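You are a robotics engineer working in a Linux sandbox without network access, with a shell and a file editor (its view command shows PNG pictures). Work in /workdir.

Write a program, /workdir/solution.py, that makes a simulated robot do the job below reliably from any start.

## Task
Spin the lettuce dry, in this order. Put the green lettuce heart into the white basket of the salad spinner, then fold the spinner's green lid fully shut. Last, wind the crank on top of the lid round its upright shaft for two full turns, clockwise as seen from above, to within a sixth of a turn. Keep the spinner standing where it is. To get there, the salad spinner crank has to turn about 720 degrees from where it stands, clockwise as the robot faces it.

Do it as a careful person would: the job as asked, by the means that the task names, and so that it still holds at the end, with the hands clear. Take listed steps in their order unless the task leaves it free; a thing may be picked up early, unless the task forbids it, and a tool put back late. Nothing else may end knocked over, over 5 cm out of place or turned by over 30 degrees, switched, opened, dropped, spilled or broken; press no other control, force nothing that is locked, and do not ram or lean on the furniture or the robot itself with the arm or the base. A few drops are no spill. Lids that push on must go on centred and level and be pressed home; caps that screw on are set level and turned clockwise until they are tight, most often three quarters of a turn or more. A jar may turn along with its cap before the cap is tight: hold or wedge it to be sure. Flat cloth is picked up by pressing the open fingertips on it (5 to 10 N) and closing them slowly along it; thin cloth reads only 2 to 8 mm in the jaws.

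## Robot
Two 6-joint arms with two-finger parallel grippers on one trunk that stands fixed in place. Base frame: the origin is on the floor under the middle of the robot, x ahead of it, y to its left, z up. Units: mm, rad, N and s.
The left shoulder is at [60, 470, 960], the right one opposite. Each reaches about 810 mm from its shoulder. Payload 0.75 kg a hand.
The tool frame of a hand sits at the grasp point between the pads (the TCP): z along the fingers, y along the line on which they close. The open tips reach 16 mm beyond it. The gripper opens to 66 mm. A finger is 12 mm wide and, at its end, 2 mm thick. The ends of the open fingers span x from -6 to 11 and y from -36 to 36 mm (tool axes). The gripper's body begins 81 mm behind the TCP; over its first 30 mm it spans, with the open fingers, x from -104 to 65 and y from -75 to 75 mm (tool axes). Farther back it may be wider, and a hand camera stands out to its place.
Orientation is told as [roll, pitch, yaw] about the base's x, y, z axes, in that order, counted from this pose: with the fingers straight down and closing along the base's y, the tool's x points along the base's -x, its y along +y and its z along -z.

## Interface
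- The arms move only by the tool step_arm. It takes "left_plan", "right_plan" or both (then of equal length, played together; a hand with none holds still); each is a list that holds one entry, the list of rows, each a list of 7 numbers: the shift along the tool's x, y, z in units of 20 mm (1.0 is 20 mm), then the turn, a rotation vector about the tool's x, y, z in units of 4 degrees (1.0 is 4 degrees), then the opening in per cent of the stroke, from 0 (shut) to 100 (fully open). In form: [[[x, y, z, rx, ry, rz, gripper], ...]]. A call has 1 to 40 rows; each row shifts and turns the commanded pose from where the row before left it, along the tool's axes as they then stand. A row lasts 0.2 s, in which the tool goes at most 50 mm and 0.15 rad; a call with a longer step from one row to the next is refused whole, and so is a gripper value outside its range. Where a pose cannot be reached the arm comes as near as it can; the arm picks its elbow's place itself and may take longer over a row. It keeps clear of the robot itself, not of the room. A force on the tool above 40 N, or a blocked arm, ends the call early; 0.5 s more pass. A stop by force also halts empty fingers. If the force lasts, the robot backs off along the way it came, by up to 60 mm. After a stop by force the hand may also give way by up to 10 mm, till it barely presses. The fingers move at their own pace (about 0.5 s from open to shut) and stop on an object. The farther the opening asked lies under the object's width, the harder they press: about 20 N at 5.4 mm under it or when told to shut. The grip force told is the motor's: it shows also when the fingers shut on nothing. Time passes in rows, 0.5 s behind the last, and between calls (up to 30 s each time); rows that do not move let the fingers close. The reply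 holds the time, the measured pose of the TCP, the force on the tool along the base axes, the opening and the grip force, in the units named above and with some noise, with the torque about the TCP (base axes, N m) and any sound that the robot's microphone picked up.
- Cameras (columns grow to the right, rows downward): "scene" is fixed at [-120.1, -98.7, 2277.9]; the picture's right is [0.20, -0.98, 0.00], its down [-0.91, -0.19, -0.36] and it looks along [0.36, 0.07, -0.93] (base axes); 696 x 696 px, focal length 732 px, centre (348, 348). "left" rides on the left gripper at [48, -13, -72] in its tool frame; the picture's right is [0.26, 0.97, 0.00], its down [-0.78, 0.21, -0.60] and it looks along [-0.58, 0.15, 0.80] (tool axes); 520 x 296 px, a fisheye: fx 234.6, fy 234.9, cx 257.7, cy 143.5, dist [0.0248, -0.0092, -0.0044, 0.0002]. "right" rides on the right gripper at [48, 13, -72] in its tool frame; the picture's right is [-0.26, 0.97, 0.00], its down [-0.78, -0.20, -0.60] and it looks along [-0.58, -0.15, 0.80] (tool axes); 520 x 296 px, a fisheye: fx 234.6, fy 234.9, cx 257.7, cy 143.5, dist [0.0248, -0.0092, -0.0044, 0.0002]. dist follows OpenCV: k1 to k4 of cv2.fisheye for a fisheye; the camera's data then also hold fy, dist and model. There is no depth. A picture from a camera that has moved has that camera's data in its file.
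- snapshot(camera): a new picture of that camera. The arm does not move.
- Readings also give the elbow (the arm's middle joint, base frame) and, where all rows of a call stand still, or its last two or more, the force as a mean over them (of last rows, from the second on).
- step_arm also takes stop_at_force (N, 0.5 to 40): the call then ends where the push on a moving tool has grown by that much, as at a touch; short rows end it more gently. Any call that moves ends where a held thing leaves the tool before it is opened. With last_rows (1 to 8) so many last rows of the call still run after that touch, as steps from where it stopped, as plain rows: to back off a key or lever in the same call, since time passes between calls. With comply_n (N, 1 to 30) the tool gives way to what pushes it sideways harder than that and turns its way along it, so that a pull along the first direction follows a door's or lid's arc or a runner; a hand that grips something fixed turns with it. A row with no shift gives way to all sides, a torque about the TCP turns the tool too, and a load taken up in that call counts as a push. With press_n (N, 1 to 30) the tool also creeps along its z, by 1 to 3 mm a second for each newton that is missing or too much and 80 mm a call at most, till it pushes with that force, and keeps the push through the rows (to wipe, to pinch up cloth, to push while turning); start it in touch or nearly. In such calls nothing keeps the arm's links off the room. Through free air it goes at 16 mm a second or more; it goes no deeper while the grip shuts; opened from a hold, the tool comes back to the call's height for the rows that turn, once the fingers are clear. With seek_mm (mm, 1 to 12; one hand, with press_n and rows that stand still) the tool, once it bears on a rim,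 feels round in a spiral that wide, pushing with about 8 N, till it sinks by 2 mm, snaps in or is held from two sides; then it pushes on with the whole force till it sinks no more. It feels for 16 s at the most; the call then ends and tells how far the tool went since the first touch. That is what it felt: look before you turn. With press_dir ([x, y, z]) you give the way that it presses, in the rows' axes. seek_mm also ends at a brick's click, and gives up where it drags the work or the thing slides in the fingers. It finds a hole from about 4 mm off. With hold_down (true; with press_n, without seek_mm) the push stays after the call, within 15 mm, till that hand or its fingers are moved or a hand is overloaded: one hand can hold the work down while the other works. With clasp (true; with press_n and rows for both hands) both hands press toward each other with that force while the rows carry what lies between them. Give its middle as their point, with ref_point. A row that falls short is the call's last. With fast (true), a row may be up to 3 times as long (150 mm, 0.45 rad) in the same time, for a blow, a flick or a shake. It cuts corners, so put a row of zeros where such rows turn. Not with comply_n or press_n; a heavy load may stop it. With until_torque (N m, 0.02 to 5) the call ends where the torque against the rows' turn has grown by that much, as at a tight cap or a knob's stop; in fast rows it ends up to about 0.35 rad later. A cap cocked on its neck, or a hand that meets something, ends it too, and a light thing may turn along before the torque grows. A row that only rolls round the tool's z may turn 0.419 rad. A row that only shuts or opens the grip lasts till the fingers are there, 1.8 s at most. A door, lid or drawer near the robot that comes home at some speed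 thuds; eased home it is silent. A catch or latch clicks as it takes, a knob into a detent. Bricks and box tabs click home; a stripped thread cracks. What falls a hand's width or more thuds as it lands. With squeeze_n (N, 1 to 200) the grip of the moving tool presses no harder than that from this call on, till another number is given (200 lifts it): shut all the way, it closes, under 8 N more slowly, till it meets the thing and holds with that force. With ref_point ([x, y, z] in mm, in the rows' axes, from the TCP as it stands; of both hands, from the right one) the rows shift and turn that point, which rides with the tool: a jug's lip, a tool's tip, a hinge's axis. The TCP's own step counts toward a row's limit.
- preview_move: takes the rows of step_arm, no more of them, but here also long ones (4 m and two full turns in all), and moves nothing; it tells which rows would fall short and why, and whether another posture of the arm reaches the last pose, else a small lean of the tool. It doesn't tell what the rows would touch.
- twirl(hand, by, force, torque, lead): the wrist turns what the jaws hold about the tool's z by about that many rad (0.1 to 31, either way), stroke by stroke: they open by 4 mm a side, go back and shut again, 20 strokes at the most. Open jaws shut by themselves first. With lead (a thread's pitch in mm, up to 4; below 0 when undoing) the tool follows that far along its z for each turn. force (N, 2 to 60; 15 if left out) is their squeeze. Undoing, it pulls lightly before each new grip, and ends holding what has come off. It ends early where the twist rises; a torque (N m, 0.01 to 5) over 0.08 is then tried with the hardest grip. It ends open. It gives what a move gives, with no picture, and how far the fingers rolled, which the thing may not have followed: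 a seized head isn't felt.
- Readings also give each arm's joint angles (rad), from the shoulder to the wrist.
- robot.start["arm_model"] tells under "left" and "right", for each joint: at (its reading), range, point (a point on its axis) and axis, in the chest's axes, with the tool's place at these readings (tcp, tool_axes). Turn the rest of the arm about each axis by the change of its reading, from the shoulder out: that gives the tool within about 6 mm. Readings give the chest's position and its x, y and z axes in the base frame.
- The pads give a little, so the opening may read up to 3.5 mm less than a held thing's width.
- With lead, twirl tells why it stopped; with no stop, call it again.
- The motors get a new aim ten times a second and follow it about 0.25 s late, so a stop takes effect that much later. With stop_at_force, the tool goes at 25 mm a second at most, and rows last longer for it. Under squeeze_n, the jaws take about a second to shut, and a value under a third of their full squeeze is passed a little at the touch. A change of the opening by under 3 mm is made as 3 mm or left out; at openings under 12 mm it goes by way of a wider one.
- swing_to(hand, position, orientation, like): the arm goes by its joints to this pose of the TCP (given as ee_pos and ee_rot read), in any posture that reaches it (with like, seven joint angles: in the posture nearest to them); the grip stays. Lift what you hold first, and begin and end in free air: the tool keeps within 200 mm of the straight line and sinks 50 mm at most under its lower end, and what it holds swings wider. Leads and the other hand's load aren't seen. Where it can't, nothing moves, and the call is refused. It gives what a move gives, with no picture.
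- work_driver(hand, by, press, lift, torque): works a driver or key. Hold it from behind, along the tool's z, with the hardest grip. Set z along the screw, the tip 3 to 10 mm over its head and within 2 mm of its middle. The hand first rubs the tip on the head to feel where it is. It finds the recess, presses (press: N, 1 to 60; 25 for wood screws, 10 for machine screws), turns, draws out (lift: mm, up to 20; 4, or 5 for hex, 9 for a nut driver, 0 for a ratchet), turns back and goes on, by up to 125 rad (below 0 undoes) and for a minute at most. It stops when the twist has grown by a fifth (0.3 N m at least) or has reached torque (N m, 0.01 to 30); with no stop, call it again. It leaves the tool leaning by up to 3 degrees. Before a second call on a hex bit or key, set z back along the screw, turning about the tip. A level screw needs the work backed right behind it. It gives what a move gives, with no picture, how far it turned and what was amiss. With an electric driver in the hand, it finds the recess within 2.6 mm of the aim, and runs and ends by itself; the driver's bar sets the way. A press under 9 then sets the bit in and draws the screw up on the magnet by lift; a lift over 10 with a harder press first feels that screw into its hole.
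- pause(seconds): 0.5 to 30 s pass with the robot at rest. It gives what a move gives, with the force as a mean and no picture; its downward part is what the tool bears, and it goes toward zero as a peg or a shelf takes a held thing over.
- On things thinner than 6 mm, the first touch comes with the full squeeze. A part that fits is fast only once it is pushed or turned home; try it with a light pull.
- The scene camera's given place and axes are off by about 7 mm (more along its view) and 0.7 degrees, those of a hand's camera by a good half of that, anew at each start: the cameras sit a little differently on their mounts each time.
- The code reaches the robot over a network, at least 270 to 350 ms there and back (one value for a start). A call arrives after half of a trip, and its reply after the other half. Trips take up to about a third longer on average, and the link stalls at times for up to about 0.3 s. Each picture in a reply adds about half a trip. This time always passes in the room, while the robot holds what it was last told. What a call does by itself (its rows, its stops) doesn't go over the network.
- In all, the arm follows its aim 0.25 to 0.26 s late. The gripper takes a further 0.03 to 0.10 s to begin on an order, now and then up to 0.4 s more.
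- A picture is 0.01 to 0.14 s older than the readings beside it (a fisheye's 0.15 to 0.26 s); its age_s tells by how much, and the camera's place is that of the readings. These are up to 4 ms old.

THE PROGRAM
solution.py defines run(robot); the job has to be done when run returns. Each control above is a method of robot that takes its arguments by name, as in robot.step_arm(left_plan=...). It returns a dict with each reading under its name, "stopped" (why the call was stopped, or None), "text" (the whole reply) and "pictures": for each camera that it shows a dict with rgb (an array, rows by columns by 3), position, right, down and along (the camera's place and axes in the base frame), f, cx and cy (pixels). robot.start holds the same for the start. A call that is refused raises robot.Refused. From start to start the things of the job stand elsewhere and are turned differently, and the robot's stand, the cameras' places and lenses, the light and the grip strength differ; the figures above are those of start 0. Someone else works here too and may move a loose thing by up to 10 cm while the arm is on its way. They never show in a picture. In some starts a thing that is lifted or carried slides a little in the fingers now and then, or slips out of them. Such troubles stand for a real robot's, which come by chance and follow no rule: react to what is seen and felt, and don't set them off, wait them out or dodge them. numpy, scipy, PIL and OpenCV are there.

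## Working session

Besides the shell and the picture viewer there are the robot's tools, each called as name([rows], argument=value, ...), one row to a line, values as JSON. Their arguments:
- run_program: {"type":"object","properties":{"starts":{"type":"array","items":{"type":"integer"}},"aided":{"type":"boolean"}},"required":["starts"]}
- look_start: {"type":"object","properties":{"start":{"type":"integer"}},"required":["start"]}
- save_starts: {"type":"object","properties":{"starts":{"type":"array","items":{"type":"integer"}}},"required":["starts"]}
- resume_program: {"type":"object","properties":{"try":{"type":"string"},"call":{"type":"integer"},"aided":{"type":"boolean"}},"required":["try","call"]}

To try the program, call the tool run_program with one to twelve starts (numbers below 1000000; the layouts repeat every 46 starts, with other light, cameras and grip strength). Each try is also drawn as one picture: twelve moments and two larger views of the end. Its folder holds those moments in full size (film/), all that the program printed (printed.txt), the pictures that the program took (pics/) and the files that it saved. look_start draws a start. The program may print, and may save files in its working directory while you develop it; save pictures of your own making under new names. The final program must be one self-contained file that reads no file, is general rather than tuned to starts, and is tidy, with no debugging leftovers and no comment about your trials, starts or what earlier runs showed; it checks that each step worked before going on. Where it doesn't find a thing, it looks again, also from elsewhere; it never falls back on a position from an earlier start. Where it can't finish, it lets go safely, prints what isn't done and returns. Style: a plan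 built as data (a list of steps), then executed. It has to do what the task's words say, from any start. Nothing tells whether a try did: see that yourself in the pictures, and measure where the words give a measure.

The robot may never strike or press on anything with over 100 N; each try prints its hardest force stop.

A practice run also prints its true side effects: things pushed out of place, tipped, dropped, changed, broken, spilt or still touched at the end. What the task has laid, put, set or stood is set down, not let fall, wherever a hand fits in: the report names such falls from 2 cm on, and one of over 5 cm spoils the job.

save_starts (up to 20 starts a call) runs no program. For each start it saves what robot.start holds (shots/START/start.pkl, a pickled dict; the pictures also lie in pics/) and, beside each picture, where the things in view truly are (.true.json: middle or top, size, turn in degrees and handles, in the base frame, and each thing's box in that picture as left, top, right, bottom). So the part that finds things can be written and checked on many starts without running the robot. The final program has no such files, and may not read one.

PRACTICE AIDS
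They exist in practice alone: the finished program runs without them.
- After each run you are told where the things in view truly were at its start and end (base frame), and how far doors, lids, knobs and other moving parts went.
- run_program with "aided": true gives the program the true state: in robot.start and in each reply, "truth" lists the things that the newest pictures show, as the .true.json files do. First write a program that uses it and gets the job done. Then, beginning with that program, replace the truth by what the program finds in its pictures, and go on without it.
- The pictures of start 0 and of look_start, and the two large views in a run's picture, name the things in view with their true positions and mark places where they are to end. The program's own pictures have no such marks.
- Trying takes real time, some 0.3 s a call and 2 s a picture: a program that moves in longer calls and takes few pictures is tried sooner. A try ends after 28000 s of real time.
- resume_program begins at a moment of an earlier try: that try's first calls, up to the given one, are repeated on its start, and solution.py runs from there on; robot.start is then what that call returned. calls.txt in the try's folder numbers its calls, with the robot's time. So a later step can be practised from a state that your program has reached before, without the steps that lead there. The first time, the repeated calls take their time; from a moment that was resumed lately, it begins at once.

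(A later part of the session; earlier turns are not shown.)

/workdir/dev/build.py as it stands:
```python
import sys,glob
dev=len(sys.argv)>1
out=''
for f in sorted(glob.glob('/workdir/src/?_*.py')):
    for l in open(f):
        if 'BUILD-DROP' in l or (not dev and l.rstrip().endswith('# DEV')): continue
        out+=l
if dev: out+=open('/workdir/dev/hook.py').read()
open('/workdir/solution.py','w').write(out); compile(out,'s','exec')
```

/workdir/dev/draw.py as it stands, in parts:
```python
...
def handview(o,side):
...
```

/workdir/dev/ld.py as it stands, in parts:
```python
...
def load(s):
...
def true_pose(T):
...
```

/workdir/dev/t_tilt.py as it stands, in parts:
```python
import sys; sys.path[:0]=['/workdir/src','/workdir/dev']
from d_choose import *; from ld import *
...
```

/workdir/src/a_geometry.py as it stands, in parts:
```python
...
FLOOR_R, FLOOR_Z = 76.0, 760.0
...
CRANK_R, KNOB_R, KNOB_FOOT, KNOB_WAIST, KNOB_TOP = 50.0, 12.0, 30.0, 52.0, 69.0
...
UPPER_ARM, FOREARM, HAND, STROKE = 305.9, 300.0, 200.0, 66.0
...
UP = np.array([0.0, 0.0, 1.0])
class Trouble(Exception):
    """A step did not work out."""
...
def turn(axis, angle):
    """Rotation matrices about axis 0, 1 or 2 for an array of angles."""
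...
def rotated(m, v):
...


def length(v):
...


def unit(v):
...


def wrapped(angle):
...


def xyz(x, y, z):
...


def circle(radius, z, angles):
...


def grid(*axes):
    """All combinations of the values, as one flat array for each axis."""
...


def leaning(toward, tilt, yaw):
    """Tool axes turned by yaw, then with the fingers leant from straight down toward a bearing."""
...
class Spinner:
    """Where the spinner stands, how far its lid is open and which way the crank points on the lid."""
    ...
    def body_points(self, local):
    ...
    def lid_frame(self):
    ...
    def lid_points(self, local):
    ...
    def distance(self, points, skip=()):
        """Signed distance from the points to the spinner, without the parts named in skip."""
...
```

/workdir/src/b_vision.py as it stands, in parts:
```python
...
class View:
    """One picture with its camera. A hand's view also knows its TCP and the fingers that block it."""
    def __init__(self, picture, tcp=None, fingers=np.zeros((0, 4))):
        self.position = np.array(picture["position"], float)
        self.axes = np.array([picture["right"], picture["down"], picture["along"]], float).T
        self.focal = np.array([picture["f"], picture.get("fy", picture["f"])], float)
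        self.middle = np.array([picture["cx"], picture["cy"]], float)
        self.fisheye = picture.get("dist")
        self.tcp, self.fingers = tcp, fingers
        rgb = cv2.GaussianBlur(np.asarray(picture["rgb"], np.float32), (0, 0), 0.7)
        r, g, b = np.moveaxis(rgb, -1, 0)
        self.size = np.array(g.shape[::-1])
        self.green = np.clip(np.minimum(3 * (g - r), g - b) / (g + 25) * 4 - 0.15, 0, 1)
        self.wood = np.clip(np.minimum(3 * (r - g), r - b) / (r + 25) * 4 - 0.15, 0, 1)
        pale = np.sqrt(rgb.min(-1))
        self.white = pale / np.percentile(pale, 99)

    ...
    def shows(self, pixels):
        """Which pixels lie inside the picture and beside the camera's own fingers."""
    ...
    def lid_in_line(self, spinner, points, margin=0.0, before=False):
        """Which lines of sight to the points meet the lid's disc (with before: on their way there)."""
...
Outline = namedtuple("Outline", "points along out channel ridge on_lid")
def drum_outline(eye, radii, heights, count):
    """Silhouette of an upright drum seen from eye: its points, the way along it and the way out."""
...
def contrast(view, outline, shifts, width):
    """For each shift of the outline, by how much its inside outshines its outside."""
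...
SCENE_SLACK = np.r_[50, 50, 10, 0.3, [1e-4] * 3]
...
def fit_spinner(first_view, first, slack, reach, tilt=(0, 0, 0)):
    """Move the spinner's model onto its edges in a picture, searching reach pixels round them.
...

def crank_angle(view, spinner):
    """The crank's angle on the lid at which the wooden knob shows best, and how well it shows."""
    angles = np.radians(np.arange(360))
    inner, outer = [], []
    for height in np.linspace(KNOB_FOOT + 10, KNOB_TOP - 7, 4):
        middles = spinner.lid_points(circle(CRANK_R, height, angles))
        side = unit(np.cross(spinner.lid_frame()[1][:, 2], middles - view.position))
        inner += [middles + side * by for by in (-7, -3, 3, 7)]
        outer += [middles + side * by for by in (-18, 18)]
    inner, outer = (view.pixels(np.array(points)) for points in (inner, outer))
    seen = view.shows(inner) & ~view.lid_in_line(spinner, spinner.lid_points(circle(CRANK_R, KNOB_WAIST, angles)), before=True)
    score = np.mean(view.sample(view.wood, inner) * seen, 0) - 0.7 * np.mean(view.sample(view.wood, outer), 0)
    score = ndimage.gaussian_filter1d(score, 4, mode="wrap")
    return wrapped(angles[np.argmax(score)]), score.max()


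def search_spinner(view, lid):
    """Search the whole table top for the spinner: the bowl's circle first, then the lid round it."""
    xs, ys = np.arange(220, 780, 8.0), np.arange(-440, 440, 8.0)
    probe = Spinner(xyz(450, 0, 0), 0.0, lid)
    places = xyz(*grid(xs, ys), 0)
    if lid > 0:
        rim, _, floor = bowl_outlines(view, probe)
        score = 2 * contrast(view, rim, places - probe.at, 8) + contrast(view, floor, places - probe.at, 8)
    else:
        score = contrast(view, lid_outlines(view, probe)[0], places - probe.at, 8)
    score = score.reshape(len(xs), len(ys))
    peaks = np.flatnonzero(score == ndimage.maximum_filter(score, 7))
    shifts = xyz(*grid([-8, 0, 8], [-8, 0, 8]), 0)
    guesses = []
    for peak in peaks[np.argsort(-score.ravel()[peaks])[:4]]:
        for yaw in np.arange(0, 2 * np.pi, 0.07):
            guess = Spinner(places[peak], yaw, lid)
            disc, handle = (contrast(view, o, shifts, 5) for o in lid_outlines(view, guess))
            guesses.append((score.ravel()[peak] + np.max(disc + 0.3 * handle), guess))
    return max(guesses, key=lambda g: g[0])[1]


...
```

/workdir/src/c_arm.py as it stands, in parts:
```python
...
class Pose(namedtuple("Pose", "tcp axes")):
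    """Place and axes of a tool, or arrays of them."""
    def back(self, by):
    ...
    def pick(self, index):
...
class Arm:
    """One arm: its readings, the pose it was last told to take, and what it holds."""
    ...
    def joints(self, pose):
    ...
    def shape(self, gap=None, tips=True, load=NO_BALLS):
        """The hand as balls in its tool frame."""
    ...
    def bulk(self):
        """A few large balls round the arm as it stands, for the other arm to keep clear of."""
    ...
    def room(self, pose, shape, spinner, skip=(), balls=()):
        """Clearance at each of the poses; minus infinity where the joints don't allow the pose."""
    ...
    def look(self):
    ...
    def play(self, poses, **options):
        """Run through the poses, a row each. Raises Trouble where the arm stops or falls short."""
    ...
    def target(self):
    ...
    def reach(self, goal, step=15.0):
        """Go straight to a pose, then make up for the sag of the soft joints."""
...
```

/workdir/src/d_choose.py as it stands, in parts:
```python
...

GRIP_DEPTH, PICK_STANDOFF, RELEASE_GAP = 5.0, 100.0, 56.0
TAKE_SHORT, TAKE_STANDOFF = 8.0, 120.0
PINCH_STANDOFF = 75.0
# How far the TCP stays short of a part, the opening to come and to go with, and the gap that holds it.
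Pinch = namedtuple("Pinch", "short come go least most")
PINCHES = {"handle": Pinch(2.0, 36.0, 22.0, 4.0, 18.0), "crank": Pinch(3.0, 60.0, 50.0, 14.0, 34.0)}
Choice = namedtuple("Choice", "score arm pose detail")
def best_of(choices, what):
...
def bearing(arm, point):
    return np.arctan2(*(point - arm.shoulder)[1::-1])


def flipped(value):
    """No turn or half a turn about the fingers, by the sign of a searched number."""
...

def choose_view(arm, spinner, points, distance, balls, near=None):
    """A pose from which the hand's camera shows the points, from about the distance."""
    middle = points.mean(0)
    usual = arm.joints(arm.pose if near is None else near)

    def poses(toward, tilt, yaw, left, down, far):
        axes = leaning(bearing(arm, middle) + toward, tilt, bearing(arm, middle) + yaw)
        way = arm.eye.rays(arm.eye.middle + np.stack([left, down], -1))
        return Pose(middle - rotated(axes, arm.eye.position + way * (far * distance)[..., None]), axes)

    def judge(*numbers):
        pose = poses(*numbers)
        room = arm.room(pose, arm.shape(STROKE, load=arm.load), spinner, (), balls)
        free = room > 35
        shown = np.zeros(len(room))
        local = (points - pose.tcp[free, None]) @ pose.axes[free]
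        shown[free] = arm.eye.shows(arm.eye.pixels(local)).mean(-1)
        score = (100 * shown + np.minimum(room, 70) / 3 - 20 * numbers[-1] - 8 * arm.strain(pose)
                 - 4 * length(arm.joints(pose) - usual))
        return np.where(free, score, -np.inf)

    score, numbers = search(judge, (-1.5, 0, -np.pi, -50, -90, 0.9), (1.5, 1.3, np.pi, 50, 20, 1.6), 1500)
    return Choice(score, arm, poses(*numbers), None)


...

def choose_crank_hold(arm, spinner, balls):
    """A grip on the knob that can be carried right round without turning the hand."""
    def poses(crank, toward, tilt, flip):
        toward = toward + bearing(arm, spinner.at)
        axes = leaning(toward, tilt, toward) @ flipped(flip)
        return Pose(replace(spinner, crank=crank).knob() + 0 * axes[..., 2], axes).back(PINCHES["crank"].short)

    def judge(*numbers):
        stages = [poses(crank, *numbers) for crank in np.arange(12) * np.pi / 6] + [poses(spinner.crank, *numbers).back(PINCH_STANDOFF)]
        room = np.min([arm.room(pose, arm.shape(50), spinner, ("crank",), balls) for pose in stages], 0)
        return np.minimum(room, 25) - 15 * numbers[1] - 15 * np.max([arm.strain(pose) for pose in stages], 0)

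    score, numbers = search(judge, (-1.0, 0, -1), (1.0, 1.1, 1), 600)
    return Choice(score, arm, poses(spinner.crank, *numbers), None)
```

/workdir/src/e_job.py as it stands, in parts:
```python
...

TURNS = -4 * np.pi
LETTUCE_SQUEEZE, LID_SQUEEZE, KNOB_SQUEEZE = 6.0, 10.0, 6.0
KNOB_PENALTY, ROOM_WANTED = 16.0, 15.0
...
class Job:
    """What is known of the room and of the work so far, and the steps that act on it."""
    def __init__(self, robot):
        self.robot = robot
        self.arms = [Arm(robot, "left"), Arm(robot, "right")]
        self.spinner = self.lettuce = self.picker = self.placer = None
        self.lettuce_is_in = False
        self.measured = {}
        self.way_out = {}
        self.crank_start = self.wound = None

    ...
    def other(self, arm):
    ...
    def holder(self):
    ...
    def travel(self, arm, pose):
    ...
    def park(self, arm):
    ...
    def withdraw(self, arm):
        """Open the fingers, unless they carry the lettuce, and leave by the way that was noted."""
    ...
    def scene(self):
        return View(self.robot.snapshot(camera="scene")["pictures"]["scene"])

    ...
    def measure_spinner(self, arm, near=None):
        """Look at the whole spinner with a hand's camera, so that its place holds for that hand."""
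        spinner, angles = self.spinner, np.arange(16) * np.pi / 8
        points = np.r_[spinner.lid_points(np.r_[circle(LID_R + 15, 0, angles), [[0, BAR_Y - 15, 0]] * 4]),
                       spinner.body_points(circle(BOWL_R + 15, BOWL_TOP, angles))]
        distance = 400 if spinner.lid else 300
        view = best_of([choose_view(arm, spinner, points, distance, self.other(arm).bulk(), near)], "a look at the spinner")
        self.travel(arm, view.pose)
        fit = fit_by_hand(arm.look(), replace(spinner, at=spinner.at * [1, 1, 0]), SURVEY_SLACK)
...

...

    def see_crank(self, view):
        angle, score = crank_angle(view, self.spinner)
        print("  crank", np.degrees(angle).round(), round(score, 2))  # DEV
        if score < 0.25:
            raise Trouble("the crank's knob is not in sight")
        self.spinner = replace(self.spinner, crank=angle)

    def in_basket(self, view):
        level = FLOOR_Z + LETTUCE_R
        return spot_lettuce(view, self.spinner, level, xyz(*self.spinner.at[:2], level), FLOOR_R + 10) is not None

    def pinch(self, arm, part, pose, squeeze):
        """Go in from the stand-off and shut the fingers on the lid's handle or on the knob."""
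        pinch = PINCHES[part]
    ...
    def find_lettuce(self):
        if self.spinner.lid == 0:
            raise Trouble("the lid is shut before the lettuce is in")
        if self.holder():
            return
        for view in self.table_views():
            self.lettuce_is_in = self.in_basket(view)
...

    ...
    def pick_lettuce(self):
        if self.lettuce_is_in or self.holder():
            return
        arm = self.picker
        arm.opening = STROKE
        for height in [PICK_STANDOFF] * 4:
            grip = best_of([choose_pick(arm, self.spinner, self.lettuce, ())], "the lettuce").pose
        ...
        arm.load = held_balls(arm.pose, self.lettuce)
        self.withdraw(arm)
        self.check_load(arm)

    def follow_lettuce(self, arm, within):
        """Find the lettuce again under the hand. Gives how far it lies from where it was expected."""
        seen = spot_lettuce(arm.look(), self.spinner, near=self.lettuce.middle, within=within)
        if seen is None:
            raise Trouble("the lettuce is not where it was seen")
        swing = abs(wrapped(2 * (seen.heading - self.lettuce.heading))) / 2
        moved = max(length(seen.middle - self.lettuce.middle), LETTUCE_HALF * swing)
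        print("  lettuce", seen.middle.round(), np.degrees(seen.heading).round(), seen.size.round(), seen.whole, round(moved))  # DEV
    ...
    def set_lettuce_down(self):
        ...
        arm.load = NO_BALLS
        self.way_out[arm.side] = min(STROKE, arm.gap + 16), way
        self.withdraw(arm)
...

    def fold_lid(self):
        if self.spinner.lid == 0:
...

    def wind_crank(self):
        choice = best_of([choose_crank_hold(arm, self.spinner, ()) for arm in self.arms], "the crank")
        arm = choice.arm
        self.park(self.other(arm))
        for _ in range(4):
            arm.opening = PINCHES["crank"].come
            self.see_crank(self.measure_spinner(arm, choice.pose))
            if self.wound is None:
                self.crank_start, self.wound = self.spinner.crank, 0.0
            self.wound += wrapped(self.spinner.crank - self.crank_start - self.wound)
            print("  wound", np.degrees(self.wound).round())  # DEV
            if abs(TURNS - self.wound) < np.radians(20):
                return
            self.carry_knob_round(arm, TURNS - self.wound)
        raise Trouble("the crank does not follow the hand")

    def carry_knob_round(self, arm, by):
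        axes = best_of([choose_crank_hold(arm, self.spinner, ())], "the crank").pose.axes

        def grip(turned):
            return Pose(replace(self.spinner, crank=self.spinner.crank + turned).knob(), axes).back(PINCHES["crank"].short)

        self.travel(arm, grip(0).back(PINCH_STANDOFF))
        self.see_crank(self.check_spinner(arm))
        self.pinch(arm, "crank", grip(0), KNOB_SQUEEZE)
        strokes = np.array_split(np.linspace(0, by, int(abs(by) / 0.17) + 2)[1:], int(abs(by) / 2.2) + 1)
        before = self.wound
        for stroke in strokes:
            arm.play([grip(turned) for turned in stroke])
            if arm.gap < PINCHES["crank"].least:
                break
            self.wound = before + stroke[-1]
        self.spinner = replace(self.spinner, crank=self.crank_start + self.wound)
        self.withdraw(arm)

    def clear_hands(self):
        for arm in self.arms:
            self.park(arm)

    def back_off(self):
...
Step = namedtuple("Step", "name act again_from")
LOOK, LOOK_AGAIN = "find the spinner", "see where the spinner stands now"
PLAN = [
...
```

View /tmp/a.png

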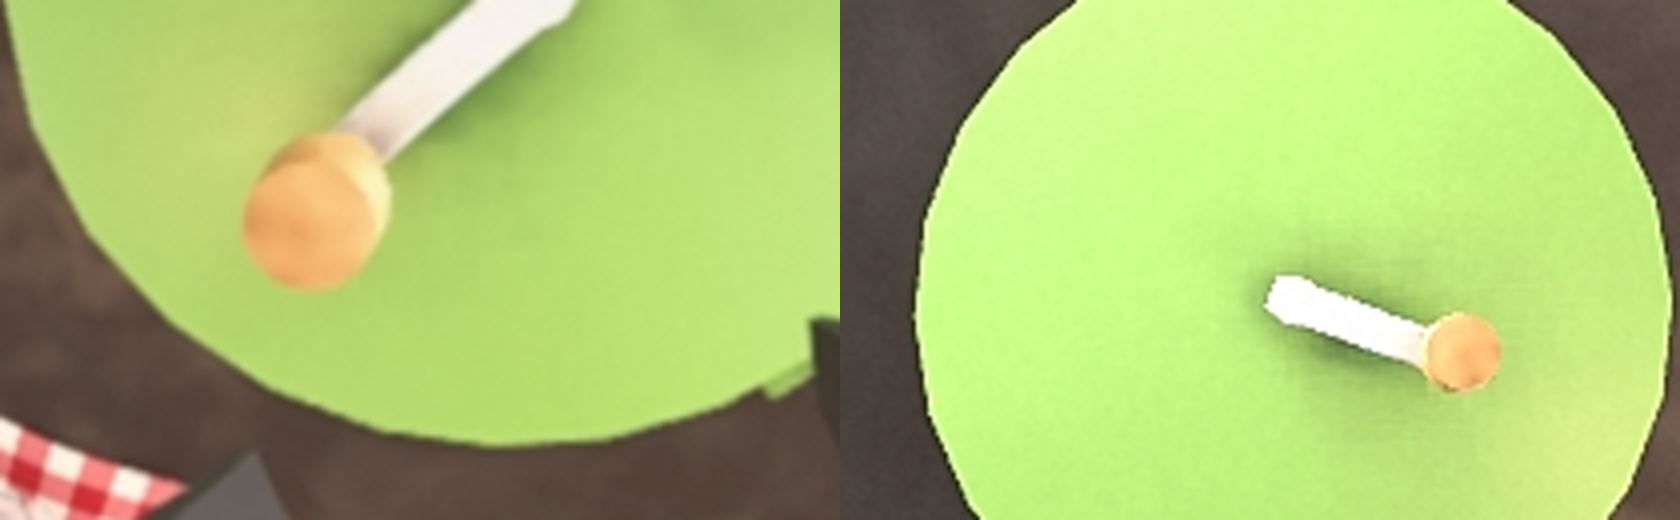

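```bash
cd /workdir && cp -r src /tmp/src_bak1 && python3 - <<'E'
import re
def sub(f,a,b,n=1):
    s=open(f).read(); assert a in s,(f,a); open(f,'w').write(s.replace(a,b,n))
def cut(f,start,end,new):
    s=open(f).read(); i=s.index(start); j=s.index(end,i) if end else len(s); open(f,'w').write(s[:i]+new+s[j:])

V='src/b_vision.py'
sub(V,"""        self.wood = np.clip(np.minimum(3 * (r - g), r - b) / (r + 25) * 4 - 0.15, 0, 1)
""","""        self.wood = np.clip(np.minimum(3 * (r - g), r - b) / (r + 25) * 4 - 0.15, 0, 1) - self.green
""")
cut(V,"def crank_angle(","def search_spinner",'''def spot_knob(view, spinner, play):
    """Where on the lid the wooden knob shows best, up to play mm off its circle, and how well it shows."""
    origin, axes = spinner.lid_frame()
    eye = (view.position - origin) @ axes
    shifts = xyz(*grid(np.arange(-play, play + 1, 1.5), [-2, 0, 2]), 0)
    finds = []
    for angle in np.arange(54) * np.pi / 27:
        foot, moves = circle(CRANK_R, 0, angle), shifts @ turn(2, angle).T
        points, along, out = drum_outline(eye - foot, (KNOB_R, KNOB_R), (KNOB_FOOT, KNOB_TOP), 24)
        outline = Outline(spinner.lid_points(points + foot), along @ axes.T, out @ axes.T, "wood", False, True)
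        score = np.mean([contrast(view, outline, moves @ axes.T, width) for width in (1.5, 3, 6)], 0)
        if not view.lid_in_line(spinner, spinner.lid_points(foot + KNOB_TOP * UP), before=True):
            finds.append((foot + moves[np.argmax(score)], score.max()))
    return max(finds, key=lambda find: find[1], default=(None, 0.0))


''')

C='src/d_choose.py'
sub(C,"GRIP_DEPTH, PICK_STANDOFF, RELEASE_GAP = 5.0, 100.0, 56.0","GRIP_DEPTH, PICK_STANDOFF, RELEASE_GAP = 5.0, 100.0, 60.0")
sub(C,"PINCH_STANDOFF = 75.0\n","PINCH_STANDOFF = 75.0\nCAGE_Z, LONGEST_STROKE = 44.0, np.radians(250)\n")
sub(C,"    return np.arctan2(*(point - arm.shoulder)[1::-1])","    way = point - arm.shoulder\n    return np.arctan2(way[..., 1], way[..., 0])")
sub(C,'''def choose_view(arm, spinner, points, distance, balls, near=None):
    """A pose from which the hand's camera shows the points, from about the distance."""''','''def choose_view(arm, spinner, points, distance, balls, near=None, from_above=False):
    """A pose from which the hand's camera shows the points, from about the distance."""''')
sub(C,'''        score = (100 * shown + np.minimum(room, 70) / 3 - 20 * numbers[-1] - 8 * arm.strain(pose)
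                 - 4 * length(arm.joints(pose) - usual))''','''        slant = length(unit(pose.tcp + rotated(pose.axes, arm.eye.position) - middle)[:, :2])
        score = (100 * shown + np.minimum(room, 70) / 3 - 20 * numbers[-1] - 8 * arm.strain(pose)
                 - 4 * length(arm.joints(pose) - usual) - 100 * from_above * slant ** 2)''')
cut(C,"def choose_crank_hold(",None,'''def knob_cage(arm, spinner, turned, flip):
    """For turns of the crank, poses with a finger before and one behind the knob, as upright as reach allows."""
    crank = spinner.crank + turned
    tcp = spinner.lid_points(circle(CRANK_R, CAGE_Z, crank))
    toward, tilts = bearing(arm, tcp), np.linspace(0, 0.85, 86)
    strain = arm.strain(Pose(tcp[:, None], leaning(toward[:, None], tilts, toward[:, None])))
    tilt = tilts[np.argmin(tilts + 1.5 * strain, 1)]
    return Pose(tcp, leaning(toward, tilt, spinner.yaw + crank) @ flipped(flip))


def choose_stroke(arm, spinner, by, balls):
    """The longest part of a turn of the crank that the wrist can roll along with. The detail is the turn and the flip."""
    turned = np.linspace(0, np.clip(by, -LONGEST_STROKE, LONGEST_STROKE), 50)
    choices = []
    for flip in (-1, 1):
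        poses = knob_cage(arm, spinner, turned, flip)
        free = arm.room(poses, arm.shape(STROKE, tips=False), spinner, ("crank",), balls) > 0
        count = np.argmin(np.r_[free, False])
        score = abs(turned[count - 1]) if count > 1 else -np.inf
        choices.append(Choice(score, arm, poses.pick(0), (turned[count - 1], flip)))
    return max(choices, key=lambda choice: choice.score)


def choose_winder(arm, spinner):
    """How well an arm reaches all round the crank."""
    poses = knob_cage(arm, spinner, np.arange(24) * np.pi / 12, 1)
    tilt, toward = np.arccos(np.clip(-poses.axes[:, 2, 2], -1, 1)), bearing(arm, poses.tcp)
    strain = arm.strain(Pose(poses.tcp, leaning(toward, tilt, toward)))
    return Choice(-np.max(tilt + strain) if strain.max() < 1 else -np.inf, arm, None, None)
''')

J='src/e_job.py'
sub(J,"LETTUCE_SQUEEZE, LID_SQUEEZE, KNOB_SQUEEZE = 6.0, 10.0, 6.0","LETTUCE_SQUEEZE, LID_SQUEEZE = 5.0, 10.0")
sub(J,'''        distance = 400 if spinner.lid else 300
        view = best_of([choose_view(arm, spinner, points, distance, self.other(arm).bulk(), near)], "a look at the spinner")
''','''        if spinner.lid == 0:
            points = np.r_[points[:20], spinner.lid_points(circle(CRANK_R + 20, KNOB_TOP, angles))]
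        view = choose_view(arm, spinner, points, 400 if spinner.lid else 260, self.other(arm).bulk(), near, spinner.lid == 0)
        view = best_of([view], "a look at the spinner")
''')
cut(J,"    def see_crank(self, view):","    def in_basket",'''    def see_crank(self, view):
        """Find the knob: set the model onto it and bring the count of the crank's turn up to date."""
        knob, score = spot_knob(view, self.spinner, 15)
        print("  knob", knob is not None and (np.degrees(np.arctan2(knob[1], knob[0])).round(), length(knob).round(1)), round(score, 2))  # DEV
        if score < 0.5:
            raise Trouble("the crank's knob is not in sight")
        spinner = replace(self.spinner, crank=np.arctan2(knob[1], knob[0]))
        self.spinner = replace(spinner, at=spinner.at + spinner.lid_points(knob) - spinner.knob(0))
        if self.crank_start is None:
            self.crank_start = spinner.crank
        self.wound += wrapped(spinner.crank - self.crank_start - self.wound)

''')
sub(J,"        self.crank_start = self.wound = None","        self.crank_start, self.wound = None, 0.0")
sub(J,'''        if self.spinner.lid == 0:
            raise Trouble("the lid is shut before the lettuce is in")
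        if self.holder():
            return
''','''        if self.lettuce_is_in or self.holder():
            return
        if self.spinner.lid == 0:
            raise Trouble("the lid is shut before the lettuce is in")
''')
cut(J,"        self.way_out[arm.side] = min(STROKE, arm.gap + 16), way","    def fold_lid",'''        self.withdraw(arm)
        arm.opening = STROKE
        floor = self.spinner.body_points(circle(FLOOR_R, FLOOR_Z, np.arange(12) * np.pi / 6))
        view = choose_view(arm, self.spinner, floor, 330, self.other(arm).bulk(), from_above=True)
        self.travel(arm, best_of([view], "a look into the basket").pose)
        self.lettuce_is_in = self.in_basket(arm.look())
        if not self.lettuce_is_in:
            raise Trouble("the lettuce does not show in the basket")

''')
cut(J,"    def wind_crank(self):","    def clear_hands",'''    def wind_crank(self):
        arm = best_of([choose_winder(arm, self.spinner) for arm in self.arms], "the crank").arm
        self.park(self.other(arm))
        for _ in range(MOST_STROKES):
            arm.opening = STROKE
            self.see_crank(self.measure_spinner(arm))
            print("  wound", np.degrees(self.wound).round())  # DEV
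            if abs(TURNS - self.wound) < TURNS_WITHIN:
                return
            self.push_knob_round(arm)
        raise Trouble("the crank does not follow the hand")

    def push_knob_round(self, arm):
        """One stroke. The fingers stand loosely round the knob, so that they cannot drag the spinner."""
        def stroke():
            return best_of([choose_stroke(arm, self.spinner, TURNS - self.wound, self.other(arm).bulk())], "the crank")

        first = stroke()
        by, flip = first.detail
        self.travel(arm, first.pose.back(PINCH_STANDOFF))
        before = self.spinner.knob()
        self.see_crank(arm.look())
        if length(self.spinner.knob() - before) > 25:
            raise Trouble("the knob is not where it was seen")
        poses = knob_cage(arm, self.spinner, np.linspace(0, by, int(abs(by) / 0.11) + 2), flip)
        gap = 38 + 30 * np.max(length(poses.axes[:, :2, 2]))
        arm.reach(poses.pick(0).back(40))
        self.way_out[arm.side] = STROKE, 70 * UP
        arm.reach(poses.pick(0), 10)
        arm.grip(gap)
        self.wound += by / 2
        print("  stroke", np.degrees(by).round(), flip, round(gap))  # DEV
        for part in np.array_split(np.arange(1, len(poses.tcp)), len(poses.tcp) // 6 + 1):
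            arm.play([poses.pick(index) for index in part])
            arm.look()  # DEV
        self.spinner = replace(self.spinner, crank=self.spinner.crank + by)
        self.withdraw(arm)

''')
sub(J,"TURNS = -4 * np.pi\n","TURNS, TURNS_WITHIN, MOST_STROKES = -4 * np.pi, np.radians(22), 9\n")
sub(J,'LOOK, LOOK_AGAIN = "find the spinner", "see where the spinner stands now"','LOOK = "find the spinner"')
E
cat > dev/hook.py <<'E'


import pickle as _pickle
class _Spy:
    def __init__(s,r): s.r=r; s.start=r.start; s.Refused=r.Refused; s.log=[]; s.last=r.start; s.n=0
    def __getattr__(s,name):
        def call(**kw):
            o=getattr(s.r,name)(**kw); s.n+=1
            if name=='snapshot':
                d={k:v for k,v in s.last.items() if k not in('arm_model','text')}; d['pictures']=o['pictures']; d['truth']=o.get('truth'); d['n']=s.n
                if _job and hasattr(_job[0],'spinner'): d['spinner']=_job[0].spinner and dict(_job[0].spinner.__dict__)
                s.log.append(d)
                T={t['name']:t for t in (d['truth'] or [])}
                if T: _calls.write(f"{s.n} truth "+' | '.join(f"{k[-7:]} {t.get('now',t['centre'])} {t.get('yaw','')} {t.get('tilt','')} {t.get('handles','')}" for k,t in T.items())+'\n')
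            elif 'time_s' in o:
                s.last=o
                for side in('left','right'):
                    if side+'_plan' in kw or kw.get('hand')==side:
                        a=[a for a in _job[0].arms if a.side==side][0]
                        odd=[l for l in o['text'].split('\n') if not l.startswith(('left_','right_','chest','time','left joints','right joints'))]
                        _calls.write(f"{s.n} t{o['time_s']} {side} {name} n{len(kw.get(side+'_plan',[[]])[0])} {o[side+'_ee_pos']} miss {(o[side+'_ee_pos']-a.target().tcp).round(1)} F{o[side+'_ft_force']} gap {o[side+'_finger_gap']} {odd}\n"); _calls.flush()
                        if odd: print('  !',s.n,odd)
            return o
        return call
_job=[]; _init=Job.__init__
def _i(s,r): _job.append(s); _init(s,r)
Job.__init__=_i; _run=run; _calls=open('moves.txt','w')
def run(robot):
    np.set_printoptions(legacy='1.25',suppress=True)
    spy=_Spy(robot)
    try: _run(spy)
    finally: _pickle.dump(spy.log,open('log.pkl','wb'))
E
cat > /tmp/t.py <<'E'
import sys,pickle,time; sys.path[:0]=['/workdir/src','/workdir/dev']
from e_job import *; from draw import *
class Rb: pass
for s in range(36):
    st,T=load(s); x,y,yaw=true_pose(T); sp=Spinner(np.array([x,y,0]),yaw,0.0); rb=Rb(); rb.start=st
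    t=time.time()
    c=best_of([choose_winder(Arm(rb,a),sp) for a in('left','right')],''); arm=c.arm
    p=knob_cage(arm,sp,np.arange(24)*np.pi/12,1); tl=np.degrees(np.arccos(np.clip(-p.axes[:,2,2],-1,1)))
    w=0;out=[]
    while w>TURNS+0.3 and len(out)<9:
        k=choose_stroke(arm,replace(sp,crank=w),TURNS-w,()); w+=k.detail[0]; out.append(round(np.degrees(k.detail[0])))
    print(s,arm.side,round(c.score,2),tl.min().round(),tl.max().round(),np.abs(np.diff(tl)).max().round(),out,round(time.time()-t,1))
log=pickle.load(open('/workdir/runs/007_start2/log.pkl','rb'))
for d in log:
    if d['n'] in(42,44,55):
        sp=Spinner(**d['spinner']); v=View(d['pictures']['scene']) if d['n']==55 else handview(d,'right'); t=time.time()
        if d['n']==55: sp=fit_spinner(v,sp,SCENE_SLACK,20).spinner
        print(d['n'],spot_knob(v,sp,15),time.time()-t)
E
python3 /tmp/t.py
```

```text
0 left -0.0 0.0 0.0 0.0 [-250, -194, -173, -103] 0.0
1 left -0.66 10.0 38.0 4.0 [-199, -179, -184, -159] 0.0
2 right -0.0 0.0 0.0 0.0 [-250, -199, -179, -92] 0.0
3 right -0.58 5.0 33.0 4.0 [-173, -179, -184, -177] 0.0
4 left -0.31 0.0 18.0 3.0 [-250, -240, -183, -47] 0.0
5 right -0.22 0.0 13.0 3.0 [-250, -240, -179, -52] 0.0
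6 left -0.32 0.0 18.0 4.0 [-250, -240, -183, -47] 0.0
7 left -0.53 3.0 30.0 4.0 [-189, -179, -184, -169] 0.0
8 left -0.18 0.0 10.0 3.0 [-214, -184, -179, -143] 0.0
9 right -0.0 0.0 0.0 0.0 [-250, -224, -180, -65] 0.0
10 right -0.13 0.0 7.0 3.0 [-250, -214, -184, -72] 0.0
11 left -0.19 0.0 11.0 3.0 [-153, -173, -184, -180, -30] 0.0
12 left -0.01 0.0 1.0 1.0 [-250, -189, -179, -103] 0.0
13 left -0.0 0.0 0.0 0.0 [-250, -214, -184, -72] 0.0
14 left -0.0 0.0 0.0 0.0 [-219, -184, -179, -138] 0.0
15 right -0.15 0.0 9.0 3.0 [-250, -224, -180, -65] 0.0
16 left -0.12 0.0 7.0 2.0 [-230, -179, -179, -133] 0.0
17 left -0.18 0.0 10.0 3.0 [-163, -179, -184, -175, -20] 0.0
18 left -0.15 0.0 9.0 3.0 [-214, -184, -179, -143] 0.0
19 left -0.24 0.0 13.0 4.0 [-240, -184, -179, -118] 0.0
20 right -0.24 0.0 14.0 4.0 [-250, -245, -179, -46] 0.0
21 left -0.39 0.0 22.0 4.0 [-250, -199, -184, -87] 0.0
22 left -0.04 0.0 2.0 2.0 [-250, -250, -180, -40] 0.0
23 left -0.09 0.0 5.0 2.0 [-179, -179, -179, -181] 0.0
24 left -0.2 0.0 11.0 3.0 [-250, -209, -179, -82] 0.0
25 left -0.0 0.0 0.0 0.0 [-250, -235, -178, -58] 0.0
26 right -0.24 0.0 14.0 4.0 [-235, -184, -179, -123] 0.0
27 right -0.0 0.0 0.0 0.0 [-194, -184, -173, -169] 0.0
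28 left -0.04 0.0 2.0 1.0 [-245, -179, -179, -118] 0.0
29 left -0.26 0.0 15.0 3.0 [-250, -230, -182, -59] 0.0
30 left -0.0 0.0 0.0 0.0 [-230, -184, -179, -128] 0.0
31 left -0.78 15.0 44.0 4.0 [-168, -179, -179, -183] 0.0
32 left -0.03 0.0 2.0 1.0 [-250, -235, -187, -48] 0.0
33 left -0.23 0.0 13.0 3.0 [-250, -235, -178, -58] 0.0
34 left -0.24 0.0 14.0 3.0 [-148, -179, -184, -180, -30] 0.0
35 left -0.24 0.0 13.0 3.0 [-250, -214, -184, -72] 0.0
42 (array([ 60.39598006, -24.11069456,   0.        ]), np.float32(0.38425967)) 0.06541013717651367
44 (array([39.0007293 ,  6.57214682,  0.        ]), np.float32(1.2811604)) 0.06705689430236816
55 (array([49.42973206, -7.79112242,  0.        ]), np.float32(1.4735484)) 0.06898832321166992
```

```bash
cd /workdir && python3 dev/build.py dev
```

```text
(no output)
```

run_program(starts=[2,0], aided=true)

```text
start 2: the program ran to its end; ended at 273 s after 149 calls; force stops 0; side effects: none; picture: runs/008_start2/film.png
truly, at the start (base frame, mm): lettuce heart middle [404.0, -415.0, 766.0]; salad spinner middle [402.0, -94.0, 806.0], turned -26.0 degrees; salad spinner lid middle [456.0, 17.0, 1001.0], turned to 95.0 degrees (shut 0.0, open 95.0); salad spinner crank middle [509.0, 38.0, 996.0], turned to 0.0 degrees (shut 0.0, open 360.0)
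truly, at the end (base frame, mm): salad spinner middle [391.0, -33.0, 806.0], turned -77.0 degrees; salad spinner lid middle [381.0, -36.0, 870.0], turned to -0.0 degrees (shut 0.0, open 95.0); salad spinner crank middle [411.0, -61.0, 912.0], turned to -685.9 degrees (shut 0.0, open 360.0)
truly, parts that move: salad spinner lid turns from 0 (shut) to 95 (open) degrees: 95 at the start, -0 to 95 on the way, -0 at the end; salad spinner crank turns from 0 (shut) to 360 (open) degrees: 0 at the start, -685.9 to 0.1 on the way, -685.9 at the end; salad spinner basket turns from 0 (shut) to 360 (open) degrees: 0.1 at the start, -2057.8 to 0.3 on the way, -2057.8 at the end
STEP find the spinner
STEP find the lettuce
STEP share out the work between the hands
  room 18 right right
  survey right [  3.4 -24.4  -1.1] (0.9811320754716981, 0.9495798319327731, 217)
STEP pick up the lettuce
  lettuce [ 396. -425.  768.] -166.0 [76. 45.] True 40
  lettuce [ 394. -424.  768.] -164.0 [77. 43.] True 2
  lettuce [ 394. -420.  768.] -162.0 [76. 44.] True 4
STEP pass the lettuce to the hand that fits into the basket
STEP set the lettuce down in the basket
  close right [ 2.   4.3 -0.4] (0.45, 0.9375, 39)
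STEP fold the lid shut
  lid right handle 24
  survey right [  1.9 -11.8   6.5] (0.7452830188679245, 0.7454545454545455, 161)
  close right [-5.7  6.4 -7.1] (0.7313432835820896, 0.963302752293578, 154)
  ! 36 ['heard: click']
  shut click 4 [2.4 0.2 9.3] 9.9
STEP wind the crank two turns clockwise
  survey right [-1.4 -8.2  9.4] (0.927710843373494, 0.0, 77)
  knob (4.0, 50.0) 1.27
  wound 0.0
  knob (8.0, 63.5) 1.19
  stroke -250.0 1 38
  ! 63 ['heard: click']
  survey right [-28.8  41.8  -8.9] (0.7011494252873564, 0.0, 61)
  knob (-109.0, 44.0) 1.24
  wound -114.0
  knob (-100.0, 45.5) 1.22
  stroke -158.0 1 38
  survey right [  2.5 -13.    2.9] (0.6363636363636364, 0.0, 63)
  knob (122.0, 53.0) 1.44
  wound -242.0
  knob (120.0, 51.5) 1.33
  stroke -214.0 -1 38
  survey right [-9.   2.6 -2.1] (0.6428571428571429, 0.0, 63)
  knob (-67.0, 45.5) 1.71
  wound -431.0
  knob (-56.0, 51.5) 1.3
  stroke -199.0 1 38
  ! 127 ['heard: click']
  survey right [ 5.7 12.5  0.1] (0.6021505376344086, 0.0, 56)
  knob (180.0, 48.5) 1.35
  wound -544.0
  knob (171.0, 51.5) 1.38
  stroke -176.0 -1 40
  survey right [-7.2 11.8 -1.2] (0.6421052631578947, 0.0, 61)
  knob (-13.0, 47.0) 1.52
  wound -738.0
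STEP take the hands clear
Done: the lettuce is in the basket, the lid is shut and the crank has made two turns.

start 0: the program ran to its end; ended at 264 s after 139 calls; force stops 2, the hardest at 40 N; side effects: none; picture: runs/008_start0/film.png
truly, at the start (base frame, mm): lettuce heart middle [404.0, -215.0, 766.0]; salad spinner middle [375.0, 67.0, 806.0], turned -135.0 degrees; salad spinner lid middle [462.0, -20.0, 1001.0], turned to 95.0 degrees (shut 0.0, open 95.0); salad spinner crank middle [465.0, -76.0, 996.0], turned to 0.0 degrees (shut 0.0, open 360.0)
truly, at the end (base frame, mm): salad spinner middle [365.0, 63.0, 806.0], turned -140.0 degrees; salad spinner lid middle [358.0, 70.0, 870.0], turned to -0.0 degrees (shut 0.0, open 95.0); salad spinner crank middle [324.0, 57.0, 912.0], turned to -741.8 degrees (shut 0.0, open 360.0)
truly, parts that move: salad spinner lid turns from 0 (shut) to 95 (open) degrees: 95 at the start, -0 to 95 on the way, -0 at the end; salad spinner crank turns from 0 (shut) to 360 (open) degrees: 0 at the start, -741.8 to 0 on the way, -741.8 at the end; salad spinner basket turns from 0 (shut) to 360 (open) degrees: 0.1 at the start, -2225.4 to 0.1 on the way, -2225.4 at the end
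 and 0.122 rad)', 'stops so far: 2, the hardest at 40 N']
wind the crank two turns clockwise: left arm: out of reach
  ! 90 ['stops so far: 2, the hardest at 40 N']
  ! 91 ['stops so far: 2, the hardest at 40 N']
STEP find the spinner
  ! 92 ['stops so far: 2, the hardest at 40 N']
  ! 93 ['stops so far: 2, the hardest at 40 N']
STEP find the lettuce
STEP share out the work between the hands
STEP pick up the lettuce
STEP pass the lettuce to the hand that fits into the basket
STEP set the lettuce down in the basket
STEP fold the lid shut
STEP wind the crank two turns clockwise
  ! 95 ['stops so far: 2, the hardest at 40 N']
  survey left [ 9.1 -1.9  6.2] (0.9375, 0.0, 90)
  knob (-69.0, 48.5) 1.55
  wound -429.0
  ! 97 ['stops so far: 2, the hardest at 40 N']
  knob (-58.0, 51.5) 1.24
  ! 99 ['stops so far: 2, the hardest at 40 N']
  ! 100 ['stops so far: 2, the hardest at 40 N']
  ! 101 ['stops so far: 2, the hardest at 40 N']
  ! 102 ['stops so far: 2, the hardest at 40 N']
  stroke -184.0 1 38
  ! 103 ['stops so far: 2, the hardest at 40 N']
  ! 105 ['stops so far: 2, the hardest at 40 N']
  ! 107 ['stops so far: 2, the hardest at 40 N']
  ! 109 ['stops so far: 2, the hardest at 40 N']
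  ! 111 ['stops so far: 2, the hardest at 40 N']
  ! 113 ['stops so far: 2, the hardest at 40 N']
  ! 115 ['stops so far: 2, the hardest at 40 N']
  ! 116 ['stops so far: 2, the hardest at 40 N']
  ! 117 ['stops so far: 2, the hardest at 40 N']
  survey left [-9.5  4.6  3.1] (0.9368421052631579, 0.0, 89)
  knob (140.0, 48.5) 1.44
  wound -580.0
  ! 119 ['stops so far: 2, the hardest at 40 N']
  knob (127.0, 50.0) 1.31
  ! 121 ['stops so far: 2, the hardest at 40 N']
  ! 122 ['stops so far: 2, the hardest at 40 N']
  ! 123 ['stops so far: 2, the hardest at 40 N']
  ! 124 ['stops so far: 2, the hardest at 40 N']
  stroke -140.0 -1 38
  ! 125 ['stops so far: 2, the hardest at 40 N']
  ! 127 ['stops so far: 2, the hardest at 40 N']
  ! 129 ['stops so far: 2, the hardest at 40 N']
  ! 131 ['stops so far: 2, the hardest at 40 N']
  ! 133 ['stops so far: 2, the hardest at 40 N']
  ! 135 ['stops so far: 2, the hardest at 40 N']
  ! 136 ['stops so far: 2, the hardest at 40 N']
  ! 137 ['stops so far: 2, the hardest at 40 N']
  survey left [-2.4 -2.9 -0.1] (0.925531914893617, 0.0, 87)
  knob (-13.0, 45.5) 0.9
  wound -733.0
STEP take the hands clear
  ! 139 ['stops so far: 2, the hardest at 40 N']
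Done: the lettuce is in the basket, the lid is shut and the crank has made two turns.
```

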